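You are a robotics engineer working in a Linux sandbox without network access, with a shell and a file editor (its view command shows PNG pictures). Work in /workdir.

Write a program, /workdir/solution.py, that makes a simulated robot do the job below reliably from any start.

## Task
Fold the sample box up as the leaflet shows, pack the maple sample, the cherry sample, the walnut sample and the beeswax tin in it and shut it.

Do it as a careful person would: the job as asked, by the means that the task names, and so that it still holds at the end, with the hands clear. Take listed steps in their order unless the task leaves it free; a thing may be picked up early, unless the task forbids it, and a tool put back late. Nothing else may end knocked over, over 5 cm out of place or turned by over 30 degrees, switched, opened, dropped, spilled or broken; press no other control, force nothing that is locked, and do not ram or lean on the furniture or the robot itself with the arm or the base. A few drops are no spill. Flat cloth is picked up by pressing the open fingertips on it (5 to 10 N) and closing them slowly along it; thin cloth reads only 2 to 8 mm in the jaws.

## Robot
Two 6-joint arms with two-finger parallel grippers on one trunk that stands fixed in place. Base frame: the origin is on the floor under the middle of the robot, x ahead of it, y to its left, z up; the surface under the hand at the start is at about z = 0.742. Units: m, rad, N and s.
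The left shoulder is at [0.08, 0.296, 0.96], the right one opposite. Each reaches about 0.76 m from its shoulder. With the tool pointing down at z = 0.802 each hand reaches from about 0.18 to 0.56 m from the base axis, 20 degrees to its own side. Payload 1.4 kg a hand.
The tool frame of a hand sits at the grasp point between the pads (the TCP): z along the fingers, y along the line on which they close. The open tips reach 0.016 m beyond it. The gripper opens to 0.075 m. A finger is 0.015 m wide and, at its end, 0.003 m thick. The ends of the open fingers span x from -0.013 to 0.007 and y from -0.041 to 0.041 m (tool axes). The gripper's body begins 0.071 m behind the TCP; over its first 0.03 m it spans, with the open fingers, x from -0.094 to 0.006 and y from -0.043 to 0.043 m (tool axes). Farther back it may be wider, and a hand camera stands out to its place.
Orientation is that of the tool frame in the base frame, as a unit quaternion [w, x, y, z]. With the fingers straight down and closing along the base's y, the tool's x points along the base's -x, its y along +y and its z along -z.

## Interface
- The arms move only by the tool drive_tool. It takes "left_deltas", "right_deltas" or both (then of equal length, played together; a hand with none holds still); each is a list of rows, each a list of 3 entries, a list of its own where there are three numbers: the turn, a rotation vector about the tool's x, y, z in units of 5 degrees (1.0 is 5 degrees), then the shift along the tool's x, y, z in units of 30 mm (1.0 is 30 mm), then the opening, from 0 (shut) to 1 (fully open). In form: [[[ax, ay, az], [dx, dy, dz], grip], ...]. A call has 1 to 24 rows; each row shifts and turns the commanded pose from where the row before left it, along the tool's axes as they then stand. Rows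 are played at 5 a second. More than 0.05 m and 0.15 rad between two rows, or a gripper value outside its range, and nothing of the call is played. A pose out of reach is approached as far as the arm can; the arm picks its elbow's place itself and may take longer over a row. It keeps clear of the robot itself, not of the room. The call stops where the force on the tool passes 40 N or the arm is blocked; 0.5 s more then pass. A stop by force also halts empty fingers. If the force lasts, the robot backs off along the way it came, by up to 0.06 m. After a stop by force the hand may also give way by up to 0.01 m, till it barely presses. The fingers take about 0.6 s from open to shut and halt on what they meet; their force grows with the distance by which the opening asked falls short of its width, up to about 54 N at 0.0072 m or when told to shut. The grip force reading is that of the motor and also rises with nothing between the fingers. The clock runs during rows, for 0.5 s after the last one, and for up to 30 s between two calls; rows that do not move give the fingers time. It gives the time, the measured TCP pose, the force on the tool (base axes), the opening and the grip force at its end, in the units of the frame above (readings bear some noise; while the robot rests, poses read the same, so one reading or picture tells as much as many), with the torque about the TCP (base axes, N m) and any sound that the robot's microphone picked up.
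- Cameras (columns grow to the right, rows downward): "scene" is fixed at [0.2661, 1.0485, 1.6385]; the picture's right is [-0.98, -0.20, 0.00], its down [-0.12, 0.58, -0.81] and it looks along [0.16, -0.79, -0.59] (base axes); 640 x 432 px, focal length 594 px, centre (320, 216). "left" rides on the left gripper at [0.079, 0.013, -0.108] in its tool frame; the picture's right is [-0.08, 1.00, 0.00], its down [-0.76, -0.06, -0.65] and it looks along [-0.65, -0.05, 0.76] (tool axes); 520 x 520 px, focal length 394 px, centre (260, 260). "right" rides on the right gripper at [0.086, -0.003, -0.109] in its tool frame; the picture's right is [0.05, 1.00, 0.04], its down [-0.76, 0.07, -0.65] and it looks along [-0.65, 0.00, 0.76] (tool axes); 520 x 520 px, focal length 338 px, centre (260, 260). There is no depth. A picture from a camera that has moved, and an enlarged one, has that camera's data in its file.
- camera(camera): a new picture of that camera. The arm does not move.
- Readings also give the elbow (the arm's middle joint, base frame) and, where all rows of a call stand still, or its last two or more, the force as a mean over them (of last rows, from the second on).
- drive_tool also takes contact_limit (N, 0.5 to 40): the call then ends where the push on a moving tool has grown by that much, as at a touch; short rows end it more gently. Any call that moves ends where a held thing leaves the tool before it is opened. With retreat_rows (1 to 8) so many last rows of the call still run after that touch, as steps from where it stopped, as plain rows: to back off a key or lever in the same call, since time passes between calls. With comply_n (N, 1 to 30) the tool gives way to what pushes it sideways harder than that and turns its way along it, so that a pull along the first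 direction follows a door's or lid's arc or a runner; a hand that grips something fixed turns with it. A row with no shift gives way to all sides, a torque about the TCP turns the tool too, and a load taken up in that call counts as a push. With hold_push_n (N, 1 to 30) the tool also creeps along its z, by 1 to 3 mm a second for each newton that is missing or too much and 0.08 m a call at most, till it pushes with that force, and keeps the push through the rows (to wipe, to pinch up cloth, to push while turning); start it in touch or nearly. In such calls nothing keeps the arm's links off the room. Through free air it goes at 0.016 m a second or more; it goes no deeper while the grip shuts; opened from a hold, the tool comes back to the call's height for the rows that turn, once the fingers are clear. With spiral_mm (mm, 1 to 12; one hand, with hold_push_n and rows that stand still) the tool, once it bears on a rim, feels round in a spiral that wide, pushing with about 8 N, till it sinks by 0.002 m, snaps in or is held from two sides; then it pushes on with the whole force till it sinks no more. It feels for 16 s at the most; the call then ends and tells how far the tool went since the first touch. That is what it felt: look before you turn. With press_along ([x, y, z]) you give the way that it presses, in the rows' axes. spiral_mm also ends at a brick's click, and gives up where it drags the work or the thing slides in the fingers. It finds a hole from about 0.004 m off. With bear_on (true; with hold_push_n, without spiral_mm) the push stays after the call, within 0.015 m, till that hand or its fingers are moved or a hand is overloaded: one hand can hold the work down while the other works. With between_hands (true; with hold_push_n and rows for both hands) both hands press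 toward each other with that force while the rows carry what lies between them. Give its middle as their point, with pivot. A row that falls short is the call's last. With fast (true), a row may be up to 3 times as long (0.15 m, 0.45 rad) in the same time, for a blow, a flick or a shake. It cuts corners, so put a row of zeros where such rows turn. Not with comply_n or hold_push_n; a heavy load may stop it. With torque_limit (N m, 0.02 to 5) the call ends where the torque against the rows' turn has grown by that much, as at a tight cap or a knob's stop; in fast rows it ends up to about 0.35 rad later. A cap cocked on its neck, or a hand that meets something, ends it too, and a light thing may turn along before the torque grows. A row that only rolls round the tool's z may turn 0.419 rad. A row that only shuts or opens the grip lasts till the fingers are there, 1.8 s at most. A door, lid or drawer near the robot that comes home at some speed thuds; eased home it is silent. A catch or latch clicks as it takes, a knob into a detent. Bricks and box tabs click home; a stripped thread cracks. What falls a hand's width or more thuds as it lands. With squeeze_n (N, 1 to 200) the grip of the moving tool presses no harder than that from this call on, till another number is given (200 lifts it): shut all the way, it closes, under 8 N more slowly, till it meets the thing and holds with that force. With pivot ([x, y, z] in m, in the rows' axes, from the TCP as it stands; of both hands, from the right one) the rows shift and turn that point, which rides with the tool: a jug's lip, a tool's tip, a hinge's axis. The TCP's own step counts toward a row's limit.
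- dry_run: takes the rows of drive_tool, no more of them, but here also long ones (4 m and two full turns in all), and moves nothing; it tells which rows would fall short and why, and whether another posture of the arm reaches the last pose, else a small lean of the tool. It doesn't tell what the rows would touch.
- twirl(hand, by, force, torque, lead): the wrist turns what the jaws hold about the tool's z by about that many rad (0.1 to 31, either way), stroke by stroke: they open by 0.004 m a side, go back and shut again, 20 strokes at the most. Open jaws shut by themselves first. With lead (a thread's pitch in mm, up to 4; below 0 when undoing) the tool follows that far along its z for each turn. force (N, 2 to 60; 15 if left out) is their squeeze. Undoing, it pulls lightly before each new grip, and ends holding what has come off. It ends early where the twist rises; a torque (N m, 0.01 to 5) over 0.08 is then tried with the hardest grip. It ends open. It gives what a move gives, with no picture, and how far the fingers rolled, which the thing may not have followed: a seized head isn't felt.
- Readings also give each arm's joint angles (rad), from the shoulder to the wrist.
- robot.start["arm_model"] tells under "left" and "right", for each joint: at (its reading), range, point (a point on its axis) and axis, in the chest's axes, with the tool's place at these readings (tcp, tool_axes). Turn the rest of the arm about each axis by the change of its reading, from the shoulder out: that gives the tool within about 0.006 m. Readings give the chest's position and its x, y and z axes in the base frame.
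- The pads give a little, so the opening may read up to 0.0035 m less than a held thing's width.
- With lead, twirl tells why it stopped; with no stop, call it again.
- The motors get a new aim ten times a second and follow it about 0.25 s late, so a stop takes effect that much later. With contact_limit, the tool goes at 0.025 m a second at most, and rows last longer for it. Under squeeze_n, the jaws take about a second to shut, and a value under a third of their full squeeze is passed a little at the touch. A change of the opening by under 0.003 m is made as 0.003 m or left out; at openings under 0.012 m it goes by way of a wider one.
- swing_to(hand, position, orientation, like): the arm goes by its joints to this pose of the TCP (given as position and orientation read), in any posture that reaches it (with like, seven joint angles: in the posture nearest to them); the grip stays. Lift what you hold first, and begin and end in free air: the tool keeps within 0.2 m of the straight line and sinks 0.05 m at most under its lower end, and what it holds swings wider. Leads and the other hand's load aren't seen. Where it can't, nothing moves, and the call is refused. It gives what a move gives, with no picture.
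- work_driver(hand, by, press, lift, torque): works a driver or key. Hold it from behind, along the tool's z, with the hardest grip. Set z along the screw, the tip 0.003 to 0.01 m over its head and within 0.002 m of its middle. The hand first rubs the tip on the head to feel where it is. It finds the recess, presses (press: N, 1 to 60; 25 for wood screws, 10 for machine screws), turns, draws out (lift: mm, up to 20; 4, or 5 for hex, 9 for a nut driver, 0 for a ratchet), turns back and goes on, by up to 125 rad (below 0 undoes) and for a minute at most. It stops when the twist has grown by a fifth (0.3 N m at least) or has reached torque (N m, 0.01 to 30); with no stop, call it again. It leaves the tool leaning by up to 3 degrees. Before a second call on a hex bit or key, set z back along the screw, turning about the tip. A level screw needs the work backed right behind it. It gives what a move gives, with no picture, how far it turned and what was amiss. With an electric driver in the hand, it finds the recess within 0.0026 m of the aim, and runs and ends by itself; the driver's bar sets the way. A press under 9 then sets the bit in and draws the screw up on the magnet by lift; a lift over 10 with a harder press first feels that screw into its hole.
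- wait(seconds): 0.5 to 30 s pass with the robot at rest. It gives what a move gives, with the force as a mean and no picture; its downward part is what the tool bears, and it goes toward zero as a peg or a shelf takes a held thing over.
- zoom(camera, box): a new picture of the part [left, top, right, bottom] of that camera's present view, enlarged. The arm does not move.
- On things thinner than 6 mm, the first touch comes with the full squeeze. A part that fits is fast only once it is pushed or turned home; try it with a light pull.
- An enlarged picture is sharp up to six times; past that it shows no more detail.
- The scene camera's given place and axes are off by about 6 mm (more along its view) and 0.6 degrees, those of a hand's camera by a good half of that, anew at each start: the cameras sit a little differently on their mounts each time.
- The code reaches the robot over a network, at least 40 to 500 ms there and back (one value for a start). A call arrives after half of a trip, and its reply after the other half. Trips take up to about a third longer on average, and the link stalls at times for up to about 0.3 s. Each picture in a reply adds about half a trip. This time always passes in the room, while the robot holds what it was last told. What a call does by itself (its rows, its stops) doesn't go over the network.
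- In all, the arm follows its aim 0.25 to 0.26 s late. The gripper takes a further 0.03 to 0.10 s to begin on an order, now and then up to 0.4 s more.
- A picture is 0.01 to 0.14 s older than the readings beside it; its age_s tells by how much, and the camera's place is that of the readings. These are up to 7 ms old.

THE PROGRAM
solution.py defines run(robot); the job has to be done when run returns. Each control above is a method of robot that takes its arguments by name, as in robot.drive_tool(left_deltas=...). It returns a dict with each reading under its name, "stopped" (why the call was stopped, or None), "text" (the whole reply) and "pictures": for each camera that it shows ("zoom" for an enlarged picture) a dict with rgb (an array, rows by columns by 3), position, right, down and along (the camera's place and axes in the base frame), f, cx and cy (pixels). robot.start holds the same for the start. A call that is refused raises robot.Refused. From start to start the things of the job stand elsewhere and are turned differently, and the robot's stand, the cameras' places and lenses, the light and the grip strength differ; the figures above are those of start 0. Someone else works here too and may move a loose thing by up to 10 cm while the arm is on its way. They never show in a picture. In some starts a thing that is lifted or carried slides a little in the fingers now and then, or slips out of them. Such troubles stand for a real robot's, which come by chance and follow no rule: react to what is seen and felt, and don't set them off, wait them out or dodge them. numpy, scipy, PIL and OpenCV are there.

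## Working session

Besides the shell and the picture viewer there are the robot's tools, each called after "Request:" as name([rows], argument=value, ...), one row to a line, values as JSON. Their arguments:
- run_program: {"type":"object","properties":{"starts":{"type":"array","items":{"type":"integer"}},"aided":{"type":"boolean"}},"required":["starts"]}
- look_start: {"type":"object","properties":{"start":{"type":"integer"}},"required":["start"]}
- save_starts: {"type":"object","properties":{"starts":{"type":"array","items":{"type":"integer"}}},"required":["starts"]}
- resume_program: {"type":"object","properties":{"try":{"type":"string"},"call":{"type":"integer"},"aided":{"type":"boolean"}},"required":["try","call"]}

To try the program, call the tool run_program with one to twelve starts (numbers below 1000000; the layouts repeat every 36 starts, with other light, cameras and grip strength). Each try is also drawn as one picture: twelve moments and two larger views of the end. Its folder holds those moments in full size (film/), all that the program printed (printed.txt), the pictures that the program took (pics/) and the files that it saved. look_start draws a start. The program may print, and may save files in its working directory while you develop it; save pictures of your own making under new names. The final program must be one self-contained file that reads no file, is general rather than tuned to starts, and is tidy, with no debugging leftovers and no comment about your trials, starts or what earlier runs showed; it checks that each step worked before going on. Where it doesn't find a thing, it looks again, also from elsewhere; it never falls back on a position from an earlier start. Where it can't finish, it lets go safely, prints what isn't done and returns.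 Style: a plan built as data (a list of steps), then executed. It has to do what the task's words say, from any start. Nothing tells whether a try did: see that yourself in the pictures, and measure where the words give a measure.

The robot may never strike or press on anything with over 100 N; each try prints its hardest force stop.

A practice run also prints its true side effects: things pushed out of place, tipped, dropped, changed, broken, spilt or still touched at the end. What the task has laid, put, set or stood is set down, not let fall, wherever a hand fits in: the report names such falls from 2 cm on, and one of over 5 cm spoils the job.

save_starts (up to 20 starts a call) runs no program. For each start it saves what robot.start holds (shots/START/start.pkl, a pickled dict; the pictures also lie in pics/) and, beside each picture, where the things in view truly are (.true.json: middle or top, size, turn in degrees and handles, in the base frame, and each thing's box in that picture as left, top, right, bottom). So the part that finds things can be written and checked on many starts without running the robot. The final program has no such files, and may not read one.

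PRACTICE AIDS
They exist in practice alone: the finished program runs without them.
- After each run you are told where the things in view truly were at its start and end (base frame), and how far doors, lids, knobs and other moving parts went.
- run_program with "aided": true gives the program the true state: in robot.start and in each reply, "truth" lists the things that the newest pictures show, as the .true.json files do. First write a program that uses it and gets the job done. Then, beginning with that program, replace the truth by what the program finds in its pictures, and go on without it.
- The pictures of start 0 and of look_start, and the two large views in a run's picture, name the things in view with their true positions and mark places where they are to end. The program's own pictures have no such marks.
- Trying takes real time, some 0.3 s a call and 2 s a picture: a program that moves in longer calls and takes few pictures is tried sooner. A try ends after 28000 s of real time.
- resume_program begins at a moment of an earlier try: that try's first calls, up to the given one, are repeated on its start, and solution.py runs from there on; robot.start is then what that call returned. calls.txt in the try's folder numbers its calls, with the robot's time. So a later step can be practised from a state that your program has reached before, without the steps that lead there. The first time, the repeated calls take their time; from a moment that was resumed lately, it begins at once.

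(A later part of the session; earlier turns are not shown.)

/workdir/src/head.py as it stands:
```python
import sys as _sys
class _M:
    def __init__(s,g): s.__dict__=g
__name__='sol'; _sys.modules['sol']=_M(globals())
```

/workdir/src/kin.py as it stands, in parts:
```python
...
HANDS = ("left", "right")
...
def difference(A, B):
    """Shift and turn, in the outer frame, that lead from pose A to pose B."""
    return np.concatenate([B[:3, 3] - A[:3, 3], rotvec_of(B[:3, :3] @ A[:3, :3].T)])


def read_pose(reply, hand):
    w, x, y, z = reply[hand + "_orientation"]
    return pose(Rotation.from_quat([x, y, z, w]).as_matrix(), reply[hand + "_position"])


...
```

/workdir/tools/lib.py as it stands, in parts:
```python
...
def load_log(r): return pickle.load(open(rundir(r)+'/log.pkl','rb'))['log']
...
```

```bash
cd /workdir && cat src/arm.py src/space.py src/carton.py src/survey.py
```

```text
# ---------------------------------------------------------------- arms

# Kinds of error between an arm's readings and its true place: slots and usual size.
OFFSET, GAIN, SAG, PLAY, FOOT, MOUNT, LENGTH = (slice(6 * k, 6 * k + 6) for k in range(7))
ERROR_SPREAD = np.concatenate([
    np.radians([1.0, 1.0, 1.0, 2.5, 2.5, 2.5]),
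    [0.006] * 6,
    np.radians([0.01, 0.08, 0.08, 0.3, 0.3, 0.01]),
    np.radians([0.05, 0.01, 0.01, 0.08, 0.08, 0.08]),
    [0.005] * 3, np.radians([1.0, 1.2, 0.3]),
    [0.003] * 3, np.radians([0.4] * 3),
    [0.003] * 6])
ERROR_USUAL = np.zeros(len(ERROR_SPREAD))
ERROR_USUAL[SAG] = np.radians([0, 0.05, 0.05, 0.25, 0.25, 0])
ERROR_USUAL[PLAY] = np.radians([0.13, 0, 0, 0.12, 0.12, 0.05])
LINK_WEIGHTS = vec(0, 14, 10, 4.5, 4, 7)
CARRIES = np.triu(np.ones((6, 6)))
STIFFNESS = vec(80, 80, 80, 10, 10, 10)
FRICTION = vec(0.4, 0.6, 0.6, 0.06, 0.06, 0.06)
DEAD_BAND = 0.004


class Arm:
    """One arm: where its tool truly is for given motor angles, and the reverse."""

    def __init__(self, start, hand):
        self.hand = hand
        self.side = 1 if hand == "left" else -1
        self.chain = Chain(start, hand)
        self.errors = ERROR_USUAL.copy()
        self.mount = inverse(read_pose(start, hand)) @ camera_pose(start["pictures"][hand])
        self.sent = read_pose(start, hand)
        self.aim = self.chain.solve(self.sent, read_joints(start, hand))[0]
        self.grip = min(1.0, start[hand + "_finger_gap"] / 0.0745)
        self.load, self.drift = np.zeros(6), np.zeros(6)

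    def frames(self, q, errors=None, swing=0.0):
        """True pose of the tool, true joint points and axes."""
        e = self.errors if errors is None else errors
        T, points, axes = self.chain.frames(q)
        middles = (points + np.vstack([points[1:], apply(T, (-0.04, 0, -0.05))])) / 2
        lever = CARRIES @ (middles * LINK_WEIGHTS[:, None]) - points * (CARRIES @ LINK_WEIGHTS)[:, None]
        load = lever[:, 0] * axes[:, 1] - lever[:, 1] * axes[:, 0]
        lean = np.tanh(load / 0.05)
        lean[0] = -swing
        bent = q + e[OFFSET] + e[GAIN] * (q - vec(0.5, 0.6, 1.4, 1, 1.5, 0)) + e[SAG] * load + e[PLAY] * lean
        T, points, axes = self.chain.frames(bent)
        T[:3, 3] += e[LENGTH] @ np.diff(np.vstack([points, T[:3, 3]]), axis=0)
        foot = about(points[0], rot(e[FOOT][3:]))
        foot[:3, 3] += e[FOOT][:3]
        return foot @ T, apply(foot, points), axes @ foot[:3, :3].T

    def tool(self, q):
        return self.frames(q)[0]

    def camera_on_tool(self, errors=None):
        e = (self.errors if errors is None else errors)[MOUNT]
        return self.mount @ pose(rot(e[3:]), e[:3])

    def solve(self, goal, seed, margin=0.02):
        """Motor angles that bring the tool truly to the pose, and what is left over (m)."""
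        q, miss = np.array(seed, float), 0.0
        for _ in range(4):
            before = q
            q, miss = self.chain.solve(goal @ inverse(self.tool(q)) @ self.chain.forward(q), q, margin)
            if np.abs(q - before).max() < 4e-3:
                break
        return q, miss


# ---------------------------------------------------------------- free space

def hand_balls(gap, camera):
    """Balls (x, y, z, radius in the tool frame) that cover a hand and its camera."""
    half = gap / 2
    finger = [(-0.001, 0.0015, 0.012, 0.005), (-0.004, 0.002, 0.002, 0.009), (-0.008, 0.004, -0.014, 0.014),
              (-0.008, 0.008, -0.034, 0.015), (-0.028, 0.008, -0.036, 0.015), (-0.008, 0.013, -0.062, 0.019),
              (-0.033, 0.013, -0.060, 0.018), (-0.058, 0.013, -0.063, 0.018), (-0.082, 0.013, -0.070, 0.018)]
    balls = [(x, side * (half + y), z, r) for x, y, z, r in finger for side in (1, -1)]
    balls += [(x, y, -0.085, 0.026) for x in (-0.013, -0.044, -0.075) for y in (-0.026, 0.026)]
    balls += [(-0.044, 0, -0.115, 0.036), (-0.044, 0, -0.15, 0.036), (-0.044, 0, -0.185, 0.04), (-0.085, 0, -0.11, 0.02)]
    rod = vec(-0.02, 0, -0.125)
    balls += [(*(rod + (camera - rod) * share), 0.011) for share in (0.2, 0.4, 0.6, 0.8)]
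    return np.array(balls + [(*(camera + vec(0.008, 0, -0.01)), 0.021)])


def arm_balls(arm, q, gap):
    """Balls (base frame) that cover an arm from the shoulder to the fingertips."""
    T, points, axes = arm.frames(q)
    hand = hand_balls(gap, arm.mount[:3, 3])
    hand[:, :3] = apply(T, hand[:, :3])
    forearm = points[2] + rot(-axes[2] * 1.33) @ unit(points[3] - points[2]) * 0.06
    links = [(*(a + (b - a) * share), radius) for a, b, count, radius in
             ((points[1], points[2], 6, 0.046), (forearm, points[3], 7, 0.041), (points[3], points[4], 3, 0.042))
             for share in np.linspace(0, 1, count)]
    return np.vstack([hand, links[1:]])


class Block:
    """An obstacle: a cuboid given by its pose and its extent in that frame."""

    def __init__(self, place, low, high):
        self.into = inverse(place)
        self.middle, self.half = (vec(*high) + low) / 2, (vec(*high) - low) / 2

    def clearance(self, balls):
        beyond = np.abs(apply(self.into, balls[:, :3]) - self.middle) - self.half
        return np.min(np.linalg.norm(np.maximum(beyond, 0), axis=1) + np.minimum(beyond.max(axis=1), 0) - balls[:, 3])


class Balls:
    """An obstacle made of balls."""

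    def __init__(self, balls):
        self.balls = balls

    def clearance(self, balls):
        return np.min(cdist(balls[:, :3], self.balls[:, :3]) - balls[:, 3:] - self.balls[:, 3])


TRUNK = [Block(np.eye(4), (-0.2, -0.42, 0.83), (0.13, 0.42, 0.895)),
         Block(np.eye(4), (-0.12, -0.06, 0.0), (0.03, 0.06, 1.6))]


def find_way(arm, goal, gap, obstacles, wish=0.025):
    """Motor angles to pass through from the arm's aim to a goal, clear of the obstacles; None if there's no way."""
    def room(q):
        balls = arm_balls(arm, q, gap)
        return min(obstacle.clearance(balls) for obstacle in obstacles)

    start = arm.aim
    ends = [(q, min(wish, room(q) - 0.002)) for q in (start, goal)]

    def free(q):
        return room(q) > min([wish] + [least + 0.04 * np.abs(q - end).max() for end, least in ends])

    def straight(a, b):
        shares = np.linspace(0, 1, 2 + int(np.abs(b - a) @ vec(1, 1, 1, 0.6, 0.5, 0.35) / 0.05))[1:]
        return all(free(a + (b - a) * share) for share in random.permutation(shares))

    random = np.random.default_rng(0)
    if straight(start, goal):
        return [goal]
    trees = [[(start, None)], [(goal, None)]]
    for attempt in range(1500):
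        tree, other = trees[attempt % 2], trees[1 - attempt % 2]
        spread = min(1.0, 0.2 + attempt / 150) * vec(0.5, 0.6, 0.6, 0.7, 0.6, 0.7)
        aim = start + (goal - start) * random.uniform() + random.normal(size=6) * spread - vec(0, 0.2, 0, 0, 0, 0)
        near = min(tree, key=lambda node: np.abs(node[0] - aim).sum())
        q = near[0] + (aim - near[0]) * random.choice([0.25, 0.5, 1.0])
        q = np.clip(q, arm.chain.low + SAFE_FROM_LOW, arm.chain.high - SAFE_FROM_HIGH)
        if not straight(near[0], q):
            continue
        tree.append((q, near))
        for link in (other[0], min(other, key=lambda node: np.abs(node[0] - q).sum())):
            if straight(q, link[0]):
                halves = []
                for node in (tree[-1], link)[::1 - 2 * (attempt % 2)]:
                    halves.append([])
                    while node:
                        halves[-1].append(node[0])
                        node = node[1]
                stops, way = halves[0][::-1] + halves[1], []
                while len(stops) > 1:
                    stops = stops[next(k for k in range(len(stops) - 1, 0, -1) if k == 1 or straight(stops[0], stops[k])):]
                    way.append(stops[0])
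                return way
    return None


SAFE_FROM_LOW = vec(0.1, 0.3, 0.35, 0.1, 0.3, 0.05)
SAFE_FROM_HIGH = vec(0.1, 0.1, 0.3, 0.03, 0.3, 0.05)


# ---------------------------------------------------------------- the box

def both_halves(*corners):
    return [(-u, v) for u, v in corners[::-1]] + list(corners)


# The blank in mm; u across, v toward the lid. Name: (parent, point on the crease, way out from it, outline).
MIDDLE_PANELS = {
    "base": (None, (0, 0), (0, 1), both_halves((96.5, -81.5), (96.5, 81.5))),
    "front wall": ("base", (0, -81.5), (0, -1), both_halves((98, -132.5), (98, -81.5))),
    "wall top": ("front wall", (0, -132.5), (0, -1), both_halves((93.5, -139.5), (93.5, -132.5))),
    "inner wall": ("wall top", (0, -139.5), (0, -1), both_halves((91, -187.3), (93.5, -139.5))),
    "back wall": ("base", (0, 81.5), (0, 1), both_halves((96.7, 81.5), (96.7, 132.5))),
    "lid": ("back wall", (0, 132.5), (0, 1), both_halves((92, 132.5), (92, 285.5))),
    "flap": ("lid", (0, 285.5), (0, 1), both_halves((87.5, 285.5), (76, 328)))}
PAIRED_PANELS = {
    "side": ("base", (96.5, 0), (1, 0), [(96.5, -78), (147.5, -78), (147.5, 78), (96.5, 78)]),
    "front ear": ("side", (96.5, -78), (0, -1), [(99.5, -78), (99.5, -137), (135.5, -137), (145.5, -117), (145.5, -78)]),
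    "back ear": ("side", (96.5, 78), (0, 1), [(99.5, 78), (99.5, 137), (135.5, 137), (145.5, 117), (145.5, 78)]),
    "wing": ("lid", (92, 209), (1, 0),
             [(92, 138.5), (103, 142), (115, 151.5), (126, 167), (135, 186), (135, 262), (92, 278.7)])}


class Panel:
    """A stiff piece of the blank, in the flat blank's frame."""

    def __init__(self, parent, crease, out, outline, mirror=1):
        self.parent = parent
        self.crease, self.out = vec(mirror * crease[0], crease[1], 0) / 1000, vec(mirror * out[0], out[1], 0)
        self.axis = np.cross(self.out, EZ)
        self.corners = np.array([(mirror * u, v, 0) for u, v in outline]) / 1000
        self.length = np.max((self.corners - self.crease) @ self.out)
        normals, levels, marks, ways = [EZ, -EZ], [CARD / 2] * 2, [], []
        for a, b in zip(self.corners, np.roll(self.corners, -1, axis=0)):
            normal = unit(np.cross(b - a, EZ))
            normals.append(normal * np.sign(normal @ (a - self.corners.mean(axis=0))))
            levels.append(normals[-1] @ a)
            count = int(np.linalg.norm(b - a) / 0.0065)
            for share in (np.arange(count) + 0.5) / count:
                marks += [a + (b - a) * share + face * CARD / 2 * EZ for face in (1, -1)]
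                ways += [unit(b - a)] * 2
        self.normals, self.levels, self.marks, self.ways = map(np.array, (normals, levels, marks, ways))


class Carton:
    """The box: where its base lies and how far each crease is bent, in degrees."""

    def __init__(self, place):
        self.place = place
        self.near = 1 if place[0, 0] < 0 else -1
        self.panels = {name: Panel(*shape) for name, shape in MIDDLE_PANELS.items()}
        for word, mirror in (("near", self.near), ("far", -self.near)):
            for name, (parent, *shape) in PAIRED_PANELS.items():
                self.panels[f"{word} {name}"] = Panel(f"{word} side" if parent == "side" else parent, *shape, mirror)
        self.angles = dict.fromkeys(self.panels, 0.0)

    def way(self, nearer, lidward, up):
        return self.place[:3, :3] @ vec(self.near * nearer, lidward, up)

    def at(self, nearer, lidward, up):
        """A point given in mm from the middle of the base."""
        return self.place[:3, 3] + self.way(nearer, lidward, up) / 1000

    def frames(self, changes=None):
        angles, frames = {**self.angles, **(changes or {})}, {None: self.place}
        for name, panel in self.panels.items():
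            frames[name] = frames[panel.parent] @ about(panel.crease, turn(panel.axis, angles[name]))
        return frames

    def carried_by(self, name):
        names = [name]
        for other, panel in self.panels.items():
            if panel.parent in names:
                names.append(other)
        return names

    def corners(self):
        frames = self.frames()
        return np.vstack([apply(frames[name], panel.corners) for name, panel in self.panels.items()])

    def blocks(self, changes=None, but=()):
        frames = self.frames(changes)
        return [Block(frames[name], panel.corners.min(axis=0) - CARD / 2 * EZ, panel.corners.max(axis=0) + CARD / 2 * EZ)
                for name, panel in self.panels.items() if name not in but]

    def trace(self, frames, eye, rays):
        """For each ray, the depth at which it meets the card, and what it meets: 2 a face, 1 a cut edge, 0 nothing."""
        depth, kind = np.full(len(rays), 9.0), np.zeros(len(rays), int)
        for name, panel in self.panels.items():
            slope = rays @ frames[name][:3, :3] @ panel.normals.T + 1e-12
            reach = (panel.levels - panel.normals @ apply(inverse(frames[name]), eye)) / slope
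            entries = np.where(slope < 0, reach, -9.0)
            entry = entries.max(axis=1)
            hit = (entry > 0) & (entry < np.where(slope > 0, reach, 9.0).min(axis=1)) & (entry < depth)
            depth[hit], kind[hit] = entry[hit], 1 + (entries[hit].argmax(axis=1) < 2)
        return depth, kind

    def edges(self, view, frames, names):
        """The visible marks on these panels' edges: panel, point, pixel, ways along and across, brighter side."""
        owners = np.concatenate([[name] * len(self.panels[name].marks) for name in names])
        points = np.vstack([apply(frames[name], self.panels[name].marks) for name in names])
        ways = np.vstack([self.panels[name].ways @ frames[name][:3, :3].T for name in names])
        pixels, depth = view.pixels(points), apply(inverse(view.place), points)[:, 2]
        along = view.pixels(points + 0.001 * ways) - pixels
        keep = view.shows(pixels) & (depth > 0.03) & (np.linalg.norm(along, axis=1) * depth > 3e-4 * view.f)
        owners, points, pixels, depth, along = (part[keep] for part in (owners, points, pixels, depth, along))
        across = along[:, ::-1] * (1, -1) / np.linalg.norm(along, axis=1, keepdims=True)
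        (depth_a, kind_a), (depth_b, kind_b) = (
            self.trace(frames, view.place[:3, 3], view.rays(pixels + side * across)) for side in (-0.7, 0.7))
        keep = (np.minimum(depth_a, depth_b) > depth - 0.004) & ((kind_a != kind_b) | (np.abs(depth_a - depth_b) > 0.012))
        return [part[keep] for part in (owners, points, pixels, along, across, np.sign(kind_a - kind_b))]

    def contrast(self, view, edges, offsets):
        """How much each mark looks like its edge at these offsets (pixels) across it."""
        _, _, pixels, along, across, sign = edges
        steps = np.concatenate([offsets - 1, offsets + 1])
        line = pixels[:, None] + across[:, None] * steps[:, None]
        before, after = np.split(sum(sample(view.brown, line + along[:, None] * run) for run in range(-3, 4)) / 7, 2, axis=1)
        change = (before - after) / (before + after + 20)
        return np.where(sign[:, None] == 0, np.abs(change), change * sign[:, None])

    def search(self, views, name, candidates):
        """Sets a crease to the angle whose edges the pictures bear out best."""
        scores = -0.002 * np.abs(candidates - self.angles[name])
        for k, angle in enumerate(candidates):
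            for view in views:
                edges = self.edges(view, self.frames({name: angle}), self.carried_by(name))
                if len(edges[0]):
                    contrast = self.contrast(view, edges, np.arange(-2.0, 2.1)).max(axis=1)
                    scores[k] += np.sum(np.clip(contrast, 0, 0.11) - 0.065)
        self.angles[name] = float(candidates[np.argmax(np.convolve(np.pad(scores, 1, "edge"), [0.5, 1, 0.5], "valid"))])

    def shift(self, views, names, reach):
        """Moves the model over the table to where the pictures' card-coloured parts are."""
        frames, middle = self.frames(), self.at(0, 40, 0)
        steps, angles = np.arange(-reach, reach + 1e-6, 0.003), np.arange(-round(330 * reach), round(330 * reach) + 1)
        moves = np.array([(x, y, 0) for x in steps for y in steps])
        scores = -0.1 * np.abs(angles)[:, None] - 40 * np.linalg.norm(moves, axis=1)
        for view in views:
            _, points, pixels, _, across, _ = self.edges(view, frames, names)
            inward = across * 0.006 * view.f / apply(inverse(view.place), points)[:, 2:]
            ahead, behind = (self.trace(frames, view.place[:3, 3], view.rays(pixels + k * inward))[1] > 0 for k in (1, -1))
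            inward, points = (inward * np.where(ahead, 1, -1)[:, None])[ahead != behind], points[ahead != behind]
            card = np.clip(view.warmth, -0.04, 0.14)
            for k, angle in enumerate(angles if len(points) else ()):
                pixels = view.pixels(apply(about(middle, turn(EZ, angle)), points) + moves[:, None])
                fit = sum(sample(card, pixels + run * inward) - sample(card, pixels - run * inward) for run in (0.4, 1))
                scores[k] += np.sum(np.where(view.shows(pixels), fit, 0.2), axis=1)
        k, move = np.unravel_index(scores.argmax(), scores.shape)
        self.place = pose(None, moves[move]) @ about(middle, turn(EZ, angles[k])) @ self.place

    def track(self, views, unsure, reach):
        """Finds the box again; unsure gives the span of angles in which to look for the creases that were worked."""
        sure = [name for name in self.panels if not any(name in self.carried_by(other) for other in unsure)]
        self.shift(views, sure, reach)
        self.refine(views, sure, (0.008, 0.005, 0.003, 0.002))
        for name, (low, high) in unsure.items():
            self.search(views, name, np.arange(low, high + 1, 1.5))
        return self.refine(views, list(self.panels), (0.004, 0.003, 0.002, 0.0015))

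    def refine(self, views, names, searches):
        """Fits place and angles to the edges. Tells for each panel how many marks fit and how many were looked for."""
        creases = list(self.panels)[1:]
        loose = [0.3 if abs(self.angles[name]) < 1 and abs(self.angles[self.panels[name].parent]) < 1 else 4 for name in creases]
        spread = np.concatenate([[0.01, 0.01, 0.05], np.radians(loose)] + [
            np.repeat((0.004, 0.003) if view.camera == "scene" else (0.001, 0.005), 3) for view in views])
        total = np.zeros(len(spread))
        for search in searches:
            frames, rows, gaps, tally = self.frames(), [np.diag(1 / spread)], [-total / spread], {}
            for k, view in enumerate(views):
                edges = owners, points, pixels, _, across, _ = self.edges(view, frames, names)
                if not len(owners):
                    continue
                scale = view.f / apply(inverse(view.place), points)[:, 2]
                window = np.maximum(search * scale, 2.0)
                offsets = np.arange(-np.ceil(window.max()), np.ceil(window.max()) + 0.1, 0.25)
                contrast = self.contrast(view, edges, offsets) * np.maximum(1 - 0.5 * (offsets / window[:, None]) ** 4, 0)
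                gap, noise = offsets[contrast.argmax(axis=1)], np.maximum(0.0006 * scale, 0.7)
                weight = np.clip(contrast.max(axis=1) / 0.06 - 0.5, 0, 1) / (1 + (2 * gap / window) ** 2) / noise
                motions = [EX + 0 * points, EY + 0 * points, np.cross(EZ, points - self.place[:3, 3])]
                for name in creases:
                    panel, T = self.panels[name], frames[name]
                    motions.append(np.cross(T[:3, :3] @ panel.axis, points - apply(T, panel.crease))
                                   * np.isin(owners, self.carried_by(name))[:, None])
                for other in range(len(views)):
                    motions += [-(other == k) * (axis + 0 * points) for axis in np.eye(3)]
                    motions += [-(other == k) * np.cross(axis, points - view.place[:3, 3]) for axis in np.eye(3)]
                slopes = np.sum((view.pixels(points + 1e-5 * np.array(motions)) - pixels) * across, axis=2).T * 1e5
                rows.append(slopes * weight[:, None])
                gaps.append(gap * weight)
                fits = (contrast.max(axis=1) > 0.05) & (np.abs(gap) < 1.7 * noise)
                for name in self.panels:
                    tally[name] = tally.get(name, 0) + vec(fits[owners == name].sum(), np.sum(owners == name))
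            step = np.linalg.lstsq(np.vstack(rows), np.concatenate(gaps), rcond=None)[0]
            total += step
            self.place = pose(rot(EZ * step[2]) @ self.place[:3, :3], self.place[:3, 3] + (*step[:2], 0))
            for name, change in zip(creases, step[3:]):
                self.angles[name] += np.degrees(change)
            for view, change in zip(views, step[3 + len(creases):].reshape(-1, 6)):
                view.place = pose(rot(change[3:]) @ view.place[:3, :3], view.place[:3, 3] + change[:3])
        return {name: tally.get(name, vec(0, 0)) for name in self.panels}

    # ------------------------------------------------------------ learning the arms' errors

    def survey_postures(self, hand, blank, count):
        """Postures, as unlike each other and the earlier ones as may be, from which a hand sees much of the blank."""
        arm, random = self.rig.arms[hand], np.random.default_rng(1)
        points, other = apply(blank, outline_samples()[0]), Balls(self.rig.balls(other_hand(hand)))
        view = View(self.rig.robot.start["pictures"][hand], hand)
        view.hidden = hand_outline(view, arm.mount, 0)
        found = []
        for _ in range(12000):
            q = random.uniform((-0.5, -0.2, 0.35, -0.2, 0.7, -1.9), (1.4, 1.45, 2.4, 1.5, 2.4, 1.9))
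            T = arm.chain.forward(q)
            if not 0.08 < T[2, 3] - self.table < 0.18 or np.linalg.norm(T[:2, 3] - points.mean(axis=0)[:2]) > 0.28:
                continue
            seen = points[view.shows(view.pixels(points, T @ arm.mount))]
            if len(seen) > 170 and np.linalg.svd(seen - seen.mean(axis=0), compute_uv=False)[1] > 0.07 * len(seen) ** 0.5:
                balls = arm_balls(arm, q, 0)
                if (min(thing.clearance(balls) for thing in TRUNK) > 0.01
                        and min(thing.clearance(balls) for thing in self.leaflet + self.low_things()[:1] + [other]) > 0.06):
                    found.append(q)
        earlier = [arm.aim] + [view.joints for view, *_ in self.survey.sightings if view.camera == hand]
        rest, order = [], [arm.aim]
        for _ in range(min(count, len(found))):
            rest.append(found[np.argmax(cdist(found, earlier + rest, w=vec(3, 3, 2, 2, 3, 0.5)).min(axis=1))])
        while rest:
            order.append(rest.pop(np.argmin(cdist(rest, order[-1:]))))
        print('candidates', len(found)) #D
        return order[1:]

    def sight(self, view):
        """Adds a picture of the flat blank to the survey."""
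        blank = self.survey.blanks[-1]
        heading = np.degrees(np.arctan2(blank[1, 0], blank[0, 0]))
        guess, _ = match_blank([view], blank[2, 3], apply(blank, (0, 0.07, 0)), 0.06, heading + np.arange(-10, 11, 2))
        found = fit_blank(view, guess)
        if found:
            d = difference(blank, view.place @ found[0]); print(view.camera[0], (d[:3]*1000).round(), np.degrees(d[3:]), end='; ') #D
            self.survey.add(view, found)
            self.survey.solve()
            self.table = self.survey.blanks[-1][2, 3] - CARD / 2
        else: print('no fit', view.camera) #D
        return bool(found)

    def tour(self, hand, count):
        for q in self.survey_postures(hand, self.survey.blanks[-1], count):
            self.travel(hand, q, [Block(np.eye(4), (0.1, -2, 0), (2, 2, self.table + 0.035))])
            self.sight(self.rig.look(hand))
        self.park(hand)

    def calibrate(self):
        rig = self.rig
        views = [rig.scene] + [View(rig.robot.start["pictures"][hand], hand) for hand in HANDS]
        blank, _ = match_blank(views, self.table, (0.45, 0), 0.3, range(0, 360, 4))
        self.survey = Survey(rig, blank)
        for hand in HANDS:
            self.park(hand)
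        self.sight(rig.look_scene(apply(blank, outline_samples()[0] * 1.15)))
        for hand in HANDS:
            arm = rig.arms[hand]
            place = apply(self.survey.blanks[-1], (0, 0.05, 0.085))
            way = unit((place - arm.chain.points[0]) * (1, 1, 0))
            q, miss = arm.solve(pose(tool_axes(-EZ, -way), place - way * 0.07), vec(0.6, 0.5, 1.4, 1, 1.57, 0))
            self.travel(hand, q)
            rig.move({hand: Goal(rig.aim(hand), gap=0.075)}, rest=2)
            opened = rig.look(hand)
            rig.move({hand: Goal(rig.aim(hand), gap=0.0)}, rest=2)
            shut = rig.look(hand)
            tips = find_fingertips(opened, shut, arm.mount)
            self.survey.fingertips[hand] = (opened, opened.gap - shut.gap, tips)
            self.sight(shut)
            self.tour(hand, 7)
        self.carton = Carton(self.survey.blanks[-1])

    def recalibrate(self):
        self.survey.blanks.append(self.carton.place)
        for hand in HANDS:
            self.park(hand)
        self.sight(self.rig.look_scene(self.carton.corners()))
        for hand in HANDS:
            self.tour(hand, 7)
        self.carton.place = self.survey.blanks[-1]
```

```bash
cd /workdir && cat src/see.py tools/lib.py; ./out 40; tail -25 runs/037_start12/calls.txt | cut -c1-200
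```

```text
# ---------------------------------------------------------------- pictures

def camera_pose(picture):
    axes = np.array([picture["right"], picture["down"], picture["along"]], float).T
    return pose(Rotation.from_matrix(axes).as_matrix(), picture["position"])


def nudged(T, step):
    """The pose shifted and turned in its own axes."""
    return T @ pose(rot(step[3:6]), step[:3])


def sample(image, pixels):
    """Values of an image at places (column, row); the border repeats outside."""
    flat = np.asarray(pixels, np.float32).reshape(-1, pixels.shape[-2] if pixels.ndim > 2 else 1, 2)
    values = cv2.remap(image, flat[..., 0], flat[..., 1], cv2.INTER_CUBIC, borderMode=cv2.BORDER_REPLICATE)
    return values.reshape(pixels.shape[:-1] + image.shape[2:])


class View:
    """A picture with the place it was taken from."""

    def __init__(self, picture, camera, place=None):
        self.camera = camera
        self.rgb = np.asarray(picture["rgb"], np.float32)
        self.f = picture["f"]
        self.centre = vec(picture["cx"] - 0.5, picture["cy"] - 0.5)
        self.size = vec(*self.rgb.shape[1::-1])
        self.given = camera_pose(picture)
        self.place = self.given if place is None else place
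        self.smooth = cv2.GaussianBlur(self.rgb, (0, 0), 0.7)
        red, blue = self.smooth[..., 0], self.smooth[..., 2]
        self.red = np.ascontiguousarray(red)
        self.warmth = (red - blue) / (red + blue + 20)
        self.brown = np.maximum(red - 0.5 * blue, 0)
        self.hidden = np.zeros(red.shape, np.uint8)

    def pixels(self, points, place=None):
        local = apply(inverse(self.place if place is None else place), points)
        return local[..., :2] / np.maximum(local[..., 2:], 1e-3) * self.f + self.centre

    def shows(self, pixels):
        """Whether these places are in the picture and not behind the robot."""
        within = np.all((pixels > 2) & (pixels < self.size - 3), axis=-1)
        at = np.clip(np.round(pixels), 0, self.size - 1).astype(int)
        return within & (self.hidden[at[..., 1], at[..., 0]] == 0)

    def hide(self, balls):
        """Marks what these balls (x, y, z, radius) cover."""
        depths = apply(inverse(self.place), balls[:, :3])[:, 2]
        for pixel, depth, radius in zip(self.pixels(balls[:, :3]), depths, balls[:, 3]):
            slant = np.linalg.norm(self.rays(pixel))
            if depth > radius and slant < 2:
                cv2.circle(self.hidden, np.round(pixel).astype(int), int(self.f * radius / depth * slant) + 3, 1, -1)

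    def rays(self, pixels):
        flat = (np.asarray(pixels, float) - self.centre) / self.f
        return np.concatenate([flat, np.ones_like(flat[..., :1])], -1) @ self.place[:3, :3].T

    def on_level(self, pixels, height):
        rays = self.rays(pixels)
        return self.place[:3, 3] + rays * (height - self.place[2, 3]) / rays[..., 2:]


def hand_outline(view, camera_on_tool, gap):
    """Mask of the part of a hand camera's picture that its own gripper fills."""
    mask = np.zeros(view.rgb.shape[:2], np.uint8)
    for corners in gripper_solids(gap)[:5]:
        hull = cv2.convexHull(view.pixels(corners, camera_on_tool).astype(np.float32))
        cv2.fillConvexPoly(mask, np.clip(hull, -5000, 5000).astype(np.int32), 1)
    return cv2.dilate(mask, np.ones((13, 13), np.uint8))


def gripper_solids(gap):
    """Corner points (tool frame) of convex solids that cover a gripper."""
    def slab(z, x_from, x_to, y_from, y_to):
        return [(x, y, z) for x in (x_from, x_to) for y in (y_from, y_to)]
    half = gap / 2
    end = slab(0.016, -0.006, 0.005, half, half + 0.003)
    middle = slab(-0.012, -0.021, 0.007, half, half + 0.008)
    root = slab(-0.065, -0.075, 0.008, half, half + 0.026)
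    solids = [np.array(part) * (1, side, 1) for side in (1, -1) for part in (end + middle, middle + root)]
    wide = max(0.046, half + 0.028)
    solids.append(np.array(slab(-0.060, -0.096, 0.008, -wide, wide) + slab(-0.095, -0.096, 0.008, -wide, wide)))
    return solids


def find_fingertips(opened, shut, camera_on_tool):
    """Where the outer edges of the fingers end in a picture with open and one with shut jaws."""
    found = []
    for view, behind, y, sides in ((opened, shut, -0.039, [-1]), (opened, shut, 0.039, [1]),
                                   (shut, opened, 0.0, [-1, 1])):
        across, down = np.meshgrid(np.arange(-0.016, 0.016, 1e-4), np.arange(-0.012, 0.024, 1e-4))
        points = vec(0.005, y, 0.016) + across[..., None] * EY + down[..., None] * vec(-0.84, 0, -0.54)
        pixels = view.pixels(points, camera_on_tool)
        front, back = sample(view.smooth, pixels), sample(behind.smooth, pixels)
        change = cv2.GaussianBlur(np.linalg.norm(front - back, axis=2), (0, 0), 2)
        level = np.percentile(change[200:260], 85)
        if level < 25:
            return None
        _, labels = cv2.connectedComponents((change > level / 2).astype(np.uint8))
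        finger = labels == labels[300, np.argmax(cv2.blur(change, (61, 1))[300])]
        top = np.argmax(finger.any(axis=1))
        if not 20 < top < 220:
            return None
        for side in sides:
            ends = [np.nonzero(row)[0][-1 if side > 0 else 0] for row in finger[top + 15:top + 46]]
            found.append(pixels[top + 30, int(round(np.mean(ends)))])
    return np.array(found)


HALF_OUTLINE = np.array([
    (0, -187.3), (35, -187.3), (38, -190.3), (68, -190.3), (71, -187.3), (91, -187.3), (93.5, -139.5),
    (93.5, -132.5), (99.5, -132.5), (99.5, -137), (135.5, -137), (145.5, -117), (145.5, -78), (147.5, -78),
    (147.5, 78), (145.5, 78), (145.5, 117), (135.5, 137), (99.5, 137), (92, 138.5), (103, 142), (115, 151.5),
    (126, 167), (135, 186), (135, 262), (92, 278.7), (92, 285.5), (87.5, 285.5), (76, 328), (0, 328)]) / 1000
OUTLINE = np.vstack([HALF_OUTLINE, HALF_OUTLINE[::-1] * (-1, 1)])
CARD = 0.003


def outline_samples():
    points, normals = [], []
    for a, b in zip(OUTLINE[:-1], OUTLINE[1:]):
        length = np.linalg.norm(b - a)
        for run in np.arange(0.003, length - 0.002, 0.003) if length > 0.015 else ():
            way = (b - a) / length
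            points.append([*(a + way * run), CARD / 2])
            normals.append([way[1], -way[0], 0])
    return np.array(points), np.array(normals)


def match_blank(views, level, middle, reach, headings):
    """The pose of the flat blank that best fits the colours around a place, and how well (0 to 1)."""
    cell, radius = 0.004, 0.34
    steps = np.arange(-reach - radius, reach + radius, cell)
    x, y = np.meshgrid(middle[0] + steps, middle[1] + steps)
    ground = np.stack([x, y, np.full_like(x, level)], -1)
    evidence = np.zeros(x.shape, np.float32)
    for view in views:
        pixels = view.pixels(ground)
        warmth = sample(view.warmth, pixels)
        evidence += view.shows(pixels) * ((warmth > 0.09) * 1.0 - (warmth < -0.03))
    evidence = np.clip(evidence, -1, 1)
    size, centre = int(2 * radius / cell), vec(0, 0.07)
    best = (-1.0, None)
    for heading in headings:
        R = turn(EZ, heading)
        inside = np.zeros((size, size), np.uint8)
        cv2.fillPoly(inside, [np.round(((OUTLINE - centre) @ R[:2, :2].T + radius) / cell).astype(np.int32)], 1)
        disc = cv2.getStructuringElement(cv2.MORPH_ELLIPSE, (13, 13))
        template = (2.0 * inside - cv2.dilate(inside, disc) - 0.7 * cv2.erode(inside, disc)).astype(np.float32)
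        _, score, _, corner = cv2.minMaxLoc(cv2.matchTemplate(evidence, template, cv2.TM_CCORR))
        score /= np.abs(template).sum()
        if score > best[0]:
            place = ground[corner[1], corner[0]] + (radius, radius, 0) - R[:, :2] @ centre
            best = (score, pose(R, place))
    return best[1], best[0]


def fit_blank(view, guess, searches=(0.016, 0.010, 0.005, 0.003, 0.003)):
    """The flat blank's pose in the camera's frame, with its covariance, from the outline."""
    points, normals = outline_samples()
    index, B = np.arange(len(points)), guess
    for search in searches:
        offsets = np.linspace(-search, search, 49)
        pixels = view.pixels(apply(B, points[:, None] + normals[:, None] * offsets[:, None]))
        profile = sample(view.red if search < 0.004 else view.warmth, pixels)
        at = np.argmin(cv2.blur(np.gradient(profile, axis=1), (5, 1)), axis=1)
        seen = pixels[index, at]
        outer, inner = (view.pixels(apply(B, points + normals * (offsets[at] + d)[:, None])) for d in (0.007, -0.004))
        warm_out, warm_in = sample(view.warmth, outer), sample(view.warmth, inner)
        good = (view.shows(outer) & view.shows(inner) & (warm_in - warm_out > 0.16) & (warm_out < 0.03)
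                & (at > 2) & (at < 46))
        if good.sum() < 60:
            return None
        along = view.pixels(apply(B, points + 1e-3 * np.cross(EZ, normals))) - view.pixels(apply(B, points))
        across = (along[:, ::-1] * (1, -1) / np.linalg.norm(along, axis=1)[:, None])[good]

        def misses(step):
            gaps = seen[good] - view.pixels(apply(nudged(B, step), points[good]))
            return np.concatenate([(gaps * across).sum(axis=1), step * vec(1, 1, 1, 0.3, 0.3, 0.3) * 2e4 * search])
        fit = least_squares(misses, np.zeros(6), loss="cauchy", f_scale=150 * search)
        B = nudged(B, fit.x)
    if np.sum(np.abs(fit.fun[:-6]) < 0.7) < max(60, 0.7 * good.sum()):
        return None
    return inverse(view.place) @ B, 0.5 * np.linalg.inv(fit.jac[:-6].T @ fit.jac[:-6] + np.eye(6))
import pickle,glob,json,time,sys
_name=__name__; exec(open('/workdir/src/head.py').read())
_src=''.join(open(f'/workdir/src/{_f}').read() for _f in open('/workdir/src/ORDER').read().split()); open('/tmp/all.py','w').write(_src); exec(compile(_src,'/tmp/all.py','exec'))
np.set_printoptions(precision=2,suppress=True,linewidth=200)
def truth_of(s):
    T={}
    for c in ['scene','left','right']:
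        for t in json.load(open(f'/workdir/shots/{s}/pics/000_{c}.true.json'))['things']: T[t['name']]=t
    return T
class Fake:
    def __init__(s,start): s.start=start
def start_of(s): return pickle.load(open(f'/workdir/shots/{s}/start.pkl','rb'))
class Kinematic:
    """Stand-in robot: perfect tracking, no pictures."""
    Refused=RuntimeError
    def __init__(s,start,last=None):
        s.start=start; s.r=dict(last or start); s.ch={h:Chain(start,h) for h in HANDS}; s.T={h:read_pose(s.r,h) for h in HANDS}; s.q={h:read_joints(s.r,h) for h in HANDS}; s.trace=[]
    def drive_tool(s,**kw):
        r=dict(s.r); n=0
        for h in HANDS:
            for a,d,g in kw.get(h+'_deltas',[]):
                a=np.radians(5)*np.array(a); d=0.03*np.array(d); assert np.linalg.norm(a)<=0.15 and np.linalg.norm(d)<=0.05,(a,d)
                s.T[h]=s.T[h]@pose(rot(a),d); s.q[h],e=s.ch[h].solve(s.T[h],s.q[h]); r[h+'_finger_gap']=g*0.075
                n=len(kw[h+'_deltas'])
            r[h+'_position']=s.T[h][:3,3]; r[h+'_orientation']=np.roll(Rotation.from_matrix(s.T[h][:3,:3]).as_quat(),1); r[h+'_joint angles']=np.insert(s.q[h],2,0); r[h+'_mean force']=[0,0,0]
        r['clock']+=n*0.2+0.8; s.r=r; return r
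from PIL import Image, ImageDraw
def tname(c,n):
    n=n.replace('near','right' if c.near>0 else 'left').replace('far','left' if c.near>0 else 'right')
    return n.replace('wing','lid wing').replace('flap','lid flap')
def overlay(c,v,sc=1.0,txt=''):
    im=Image.fromarray(v.rgb.astype(np.uint8)); im=im.resize((int(im.width*sc),int(im.height*sc)),Image.LANCZOS); d=ImageDraw.Draw(im)
    e=c.edges(v,c.frames(),c.panels)
    for p,s in zip((e[2]+.5)*sc-.5,e[5]): d.rectangle([p[0]-.5,p[1]-.5,p[0]+.6,p[1]+.6],fill=(0,255,0) if s else (0,255,255))
    d.text((3,3),txt,fill='yellow'); return im
def montage(ims,cols,path='/tmp/m.png'):
    w=max(i.width for i in ims);h=max(i.height for i in ims); M=Image.new('RGB',(w*cols,h*((len(ims)+cols-1)//cols)))
    for k,i in enumerate(ims): M.paste(i,((k%cols)*w,(k//cols)*h))
    M.save(path)
import copy
def rundir(r): return sorted(glob.glob('/workdir/runs/%s*'%('' if r=='last' else r)),key=lambda p:int(p.split('/')[-1].split('_')[0]))[-1]
def load_log(r): return pickle.load(open(rundir(r)+'/log.pkl','rb'))['log']
def load_job(p): r,n=p.split('/'); j,n,st=pickle.load(open(rundir(r)+'/ck_%s.pkl'%n,'rb')); j.rig.robot=Fake(st); return j
def mm(job,p): return (apply(inverse(job.carton.place),p)*1000*(job.carton.near,1,1)).round(1)
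def dirn(job,f): return (job.carton.place[:3,:3].T@f*(job.carton.near,1,1)).round(1)
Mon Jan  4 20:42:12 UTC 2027
/workdir/runs/037_start12
     l aim [156.4 -30.   -2.2] is [158.1 -30.1  -3.3] F [-1.6  0.9 13.7] push [  4.    0.4 -12.9] g70.2
    sq l aim [145.4 -30.   -1.6] is [148.5 -30.7  -3.3] F [ 0.8  0.6 23.2] push [  6.2   0.6 -22.7] g59.0
     pry 7.6 [147.1 -29.7   3.2] 0.0587 15.6
     pry 15.2 [145.4 -28.7   9.8] 0.0583 13.4
     pry 22.799999999999997 [142.6 -28.5  16.4] 0.0576 10.0
     pry 30.4 [139.3 -27.9  21.1] 0.0513 7.5
     pry 38.0 [120.8 -27.3  14.8] 0.0264 0.1
  [102] watch ns=9(9.7)[96/96] fit 422/464 moved [1. 1.] -0.2 err [5. 1. 0.] tilt 0
    47 is 64 ff [-2.4  0.   0.4] l aim [132.6 -30.   22.1] is [135.9 -30.5  77.4] F [ 1.2  0.1 -3.9] push [ -1.9  -1.9 -37.4] g54.1
    85 is 90 ff [-3.3  0.   0.3] l aim [102.4 -30.   36.6] is [ 97.8 -29.5  90.6] F [ 1.6 -1.5  0. ] push [ -4.9  -0.9 -33.8] g34.1
    115 is 113 ff [-5.4  0.  -2.5] l aim [ 81.9 -30.   34.2] is [ 62.7 -27.3  83.6] F [-2.8  4.4  0.5] push [ -7.    0.3 -30.3] g34.1
    145 is 121 ff [-3.8  0.  -5.5] l aim [ 66.6 -30.   22.4] is [ 59.1 -32.5  64.8] F [ 1.8 -1.5  1.1] push [ -5.4   0.2 -29.2] g34.1
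    short 24 extra 9.0 l aim [ 66.6 -30.   22.4] is [ 25.1 -23.1  55.3] F [ 5.7 -4.   0.4] push [ -9.1   1.5 -27.2] g34.1
    short 2 extra 9.0 l aim [ 66.6 -30.   22.4] is [ 25.3 -22.9  55.1] F [ 1.9 -0.9  0.1] push [ -9.1   1.5 -27.1] g34.1
    short 2 extra 9.0 l aim [ 66.6 -30.   22.4] is [ 25.3 -22.9  55.1] F [ 2.5 -0.1 -0.7] push [ -9.1   1.5 -27.1] g34.1
  [111] peak: rs=9.7 box [0.398, 0.069, 0.736] -177.0 tilt 0
   choose left cost 10 z [  0.1 -34.2 -94. ] q [ 45.  31.  84.  84. 102. -41.]
   [113] left hand out of reach, approached as far as the arm can: row 2 (row 2: joint 4 at its end (1 is at the shoulder); short by 0.009 m and 0.035 rad)
Traceback (most recent call last):
  File "solution.py", line 1364, in run
    try: main(spy)
         ~~~~^^^^^
  File "solution.py", line 1399, in main
    job.fold('front','near side',(0,-30),[(0,40),(-40,60),(0,110)],145); checkpoint(job,'ns')
    ~~~~~~~~^^^^^^^^^^^^^^^^^^^^^^^^^^^^^^^^^^^^^^^^^^^^^^^^^^^^^^^^^^^
  File "solution.py", line 1322, in fold
    self.viewpoint(hand, crease.origin, R[:, 0] * (1, 1, 0))
    ~~~~~~~~~~~~~~^^^^^^^^^^^^^^^^^^^^^^^^^^^^^^^^^^^^^^^^^^
  File "solution.py", line 1050, in viewpoint
    self.travel(hand, postures[0])
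    ~~~~~~~~~~~^^^^^^^^^^^^^^^^^^^
  File "solution.py", line 964, in travel
    self.rig.swing({hand: way})
    ~~~~~~~~~~~~~~^^^^^^^^^^^^^
  File "solution.py", line 531, in swing
    self.play(paths)
    ~~~~~~~~~^^^^^^^
  File "solution.py", line 485, in play
    raise Failure("an arm was stopped on its way")
sol.Failure: an arm was stopped on its way
89 245.7 s drive_tool
90 250.2 s drive_tool
91 252.9 s drive_tool
92 255.6 s drive_tool
93 257.8 s drive_tool
94 259.5 s drive_tool
95 261.3 s drive_tool
96 263.1 s drive_tool
97 264.8 s drive_tool
98 267.2 s drive_tool
99 271.0 s drive_tool
100 272.5 s drive_tool
101 272.9 s camera
102 273.6 s zoom
103 276.7 s drive_tool
104 279.5 s drive_tool
105 282.5 s drive_tool
106 284.4 s drive_tool
107 286.2 s drive_tool
108 287.7 s drive_tool
109 288.8 s drive_tool
110 289.9 s drive_tool
111 290.4 s camera
112 294.7 s drive_tool
113 296.1 s drive_tool
```

```bash
cd /workdir && cat > /tmp/t.py <<'E'
exec(open('/workdir/tools/lib.py').read())
L=load_log('037')
for e in L:
    if e['kind']=='move' and e['n']>=88:
        r=e['r']
        out=[]
        for h in HANDS:
            d=difference(read_pose(r,h),e['sent'][h]); out.append('%s %s %s F%s g%.1f'%(h[0],(d[:3]*1000).round(),np.degrees(d[3:]).round(),r[h+'_force'],r[h+'_finger_gap']*1000))
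        extra=[l for l in r['text'].split('\n') if not l.startswith(('left_','right_','clock','chest','left joints','right joints'))]
        print(e['n'],*out,r['stopped'],extra)
E
python3 /tmp/t.py
```

```text
88 l [-3. -2. -3.] [-0.  1. -0.] F[1.0, -0.5, 0.6] g0.0 r [-23. -39. -63.] [-14.   1.   1.] F[1.9, 0.4, 17.8] g0.0 None []
89 l [-0. -2. -2.] [-0.  0. -0.] F[0.8, 0.9, 0.0] g70.2 r [-23. -38. -63.] [-14.   1.   1.] F[0.9, -0.6, 17.5] g0.0 None []
90 l [ 0. -2.  1.] [-0. -0. -0.] F[-2.0, 2.4, 0.0] g70.2 r [-23. -39. -63.] [-14.   1.   1.] F[0.3, 1.1, 17.7] g0.0 None []
91 l [-20.   4. -18.] [-1.  5.  0.] F[1.6, -0.8, 13.7] g70.2 r [-23. -39. -63.] [-14.   1.   1.] F[1.5, 0.5, 16.2] g0.0 None []
92 l [-21.   4. -21.] [-1.  6.  0.] F[-2.4, 0.1, 14.1] g59.0 r [-23. -39. -63.] [-14.   1.   1.] F[1.9, 0.2, 16.6] g0.0 None []
93 l [-30.   6. -32.] [-2.  8.  0.] F[-0.8, -0.6, 23.2] g59.0 r [-23. -39. -63.] [-14.   1.   1.] F[1.7, -0.1, 16.2] g0.0 None []
94 l [-19.   0. -34.] [-3.  6. -0.] F[-3.5, 0.0, 23.1] g58.7 r [-23. -39. -63.] [-14.   1.   1.] F[0.3, 1.3, 16.7] g0.0 None []
95 l [ -5.  -4. -39.] [-4.  2. -1.] F[-4.8, 2.4, 24.5] g58.3 r [-23. -39. -63.] [-14.   1.   1.] F[0.5, -0.1, 15.6] g0.0 None []
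96 l [  8.  -8. -46.] [-4. -2. -2.] F[-4.3, 0.8, 23.6] g57.6 r [-23. -39. -63.] [-14.   1.   1.] F[0.2, 0.1, 17.0] g0.0 None []
97 l [ 24. -11. -55.] [-5. -6. -2.] F[-2.0, -1.9, 24.2] g51.3 r [-23. -38. -63.] [-14.   1.   1.] F[1.3, -1.1, 16.8] g0.0 None []
98 l [ 33. -14. -61.] [-6. -8. -3.] F[4.1, -5.3, 0.4] g26.4 r [-24. -41. -67.] [-15.   1.   1.] F[1.2, -0.1, 1.3] g0.0 None []
99 l [ 16.  -1. -58.] [-5. -7. -2.] F[3.3, -3.5, 0.9] g70.2 r [-24. -41. -67.] [-15.   1.   1.] F[0.0, 0.5, 0.6] g0.0 None []
100 l [ 14.  -0. -56.] [-5. -7. -2.] F[1.8, -3.2, -0.7] g70.2 r [-24. -40. -67.] [-15.   1.   1.] F[-0.3, 0.2, 0.8] g0.0 None []
103 l [ 24.  -6. -58.] [-5. -7. -3.] F[-2.8, 2.8, 0.2] g70.2 r [-24. -41. -67.] [-15.   1.   1.] F[-0.2, -0.2, 0.3] g0.0 None []
104 l [ 20.  -6. -52.] [-5. -7. -3.] F[-1.2, -0.2, -3.9] g54.1 r [-24. -40. -67.] [-15.   1.   1.] F[0.7, -0.4, 0.9] g0.0 None []
105 l [ 18.  -5. -52.] [-5. -7. -3.] F[-1.7, 1.4, 0.0] g34.1 r [-24. -40. -67.] [-15.   1.   1.] F[-0.1, 0.5, 0.4] g0.0 None []
106 l [ 18.  -6. -49.] [-5. -6. -3.] F[3.0, -4.3, 0.5] g34.1 r [-24. -40. -67.] [-15.   1.   1.] F[-0.2, -0.2, 1.0] g0.0 None []
107 l [ 20. -10. -51.] [-6. -6. -3.] F[-1.9, 1.4, 1.1] g34.1 r [-24. -40. -67.] [-15.   1.   1.] F[-0.6, 0.5, 1.5] g0.0 None []
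108 l [ 22. -11. -45.] [-5. -7. -2.] F[-5.9, 3.7, 0.4] g34.1 r [-24. -41. -67.] [-15.   1.   1.] F[-0.9, 0.0, 1.2] g0.0 None []
109 l [ 22. -10. -45.] [-5. -7. -2.] F[-1.9, 0.8, 0.1] g34.1 r [-24. -40. -67.] [-15.   1.   1.] F[0.7, -1.4, 1.7] g0.0 None []
110 l [ 22. -10. -45.] [-5. -7. -2.] F[-2.5, 0.0, -0.7] g34.1 r [-24. -40. -67.] [-15.   1.   1.] F[0.8, -0.2, 0.5] g0.0 None []
112 l [ 13.  -3. -53.] [-6. -7. -2.] F[0.4, 0.7, -1.1] g39.2 r [-24. -40. -67.] [-15.   1.   1.] F[-0.4, 0.0, 0.6] g0.0 None []
113 l [10. 15. -2.] [ 6. -6. -4.] F[-0.9, 0.9, -1.4] g39.2 r [-24. -40. -67.] [-15.   1.   1.] F[-0.3, -0.1, 0.9] g0.0 None ['left hand out of reach, approached as far as the arm can: row 2 (row 2: joint 4 at its end (1 is at the shoulder); short by 0.009 m and 0.035 rad)']
```

```bash
cd /workdir && cat > /tmp/t.py <<'E'
exec(open('/workdir/tools/lib.py').read())
L=load_log('037')
for e in L:
    if e['kind']=='move' and e['n'] in (97,98):
        print(e['r']['text']); print({k:v for k,v in e['r'].items() if k!='text' and not k.startswith(('left_','right_'))})
E
python3 /tmp/t.py; grep -l "left the\|leaves\|slipped" runs/*/printed.txt | head; sed -n 95,100p runs/037_start12/calls.txt
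```

```text
clock: 264.8
left_position: [0.2896, 0.0994, 0.7682]
left_orientation: [-0.177, 0.668, 0.702, -0.172]
left_force: [-2.0, -1.9, 24.2]
left_wrist_torque: [0.03, -0.73, -0.08]
left_finger_gap: 0.0513
left_gripper_force: 7.5
left_joint angles: [0.665, 0.864, 0.0, 1.583, 1.094, 1.269, -0.918]
left_elbow: [0.2341, 0.164, 1.1309]
right_position: [0.4049, -0.0505, 0.7481]
right_orientation: [-0.063, 0.068, 0.938, 0.333]
right_force: [1.3, -1.1, 16.8]
right_wrist_torque: [0.08, -0.19, 0.0]
right_finger_gap: 0.0
right_gripper_force: 43.5
right_joint angles: [0.337, 0.927, 0.0, 1.662, 0.374, 0.899, 0.545]
right_elbow: [0.2779, -0.224, 1.1191]
left joints allow a turn about the tool's z of: [1.047, -3.142]
chest position: [-0.0004, -0.0001, 0.9599]
chest axes: [[1.0, 0.0, 0.0006], [0.0, 1.0, 0.0001], [-0.0006, -0.0001, 1.0]]
{'stopped': None, 'clock': 264.8, "left joints allow a turn about the tool's z of": [1.047, -3.142], 'chest position': [-0.0004, -0.0001, 0.9599], 'chest axes': [[1.0, 0.0, 0.0006], [0.0, 1.0, 0.0001], [-0.0006, -0.0001, 1.0]]}
clock: 267.2
left_position: [0.2978, 0.0985, 0.7665]
left_orientation: [-0.201, 0.662, 0.692, -0.206]
left_force: [4.1, -5.3, 0.4]
left_wrist_torque: [0.1, 0.02, 0.02]
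left_finger_gap: 0.0264
left_gripper_force: 0.1
left_joint angles: [0.632, 0.956, 0.0, 1.45, 1.213, 1.223, -0.981]
left_elbow: [0.25, 0.1611, 1.1119]
right_position: [0.4055, -0.0484, 0.7526]
right_orientation: [-0.067, 0.072, 0.935, 0.341]
right_force: [1.2, -0.1, 1.3]
right_wrist_torque: [0.08, 0.1, 0.01]
right_finger_gap: 0.0
right_gripper_force: 43.3
right_joint angles: [0.335, 0.922, 0.0, 1.658, 0.377, 0.881, 0.557]
right_elbow: [0.2779, -0.224, 1.1191]
left joints allow a turn about the tool's z of: [1.047, -3.142]
chest position: [0.0001, -0.0001, 0.9599]
chest axes: [[1.0, 0.0, 0.0], [0.0, 1.0, 0.0], [0.0, 0.0, 1.0]]
{'stopped': None, 'clock': 267.2, "left joints allow a turn about the tool's z of": [1.047, -3.142], 'chest position': [0.0001, -0.0001, 0.9599], 'chest axes': [[1.0, 0.0, 0.0], [0.0, 1.0, 0.0], [0.0, 0.0, 1.0]]}
95 261.3 s drive_tool
96 263.1 s drive_tool
97 264.8 s drive_tool
98 267.2 s drive_tool
99 271.0 s drive_tool
100 272.5 s drive_tool
```

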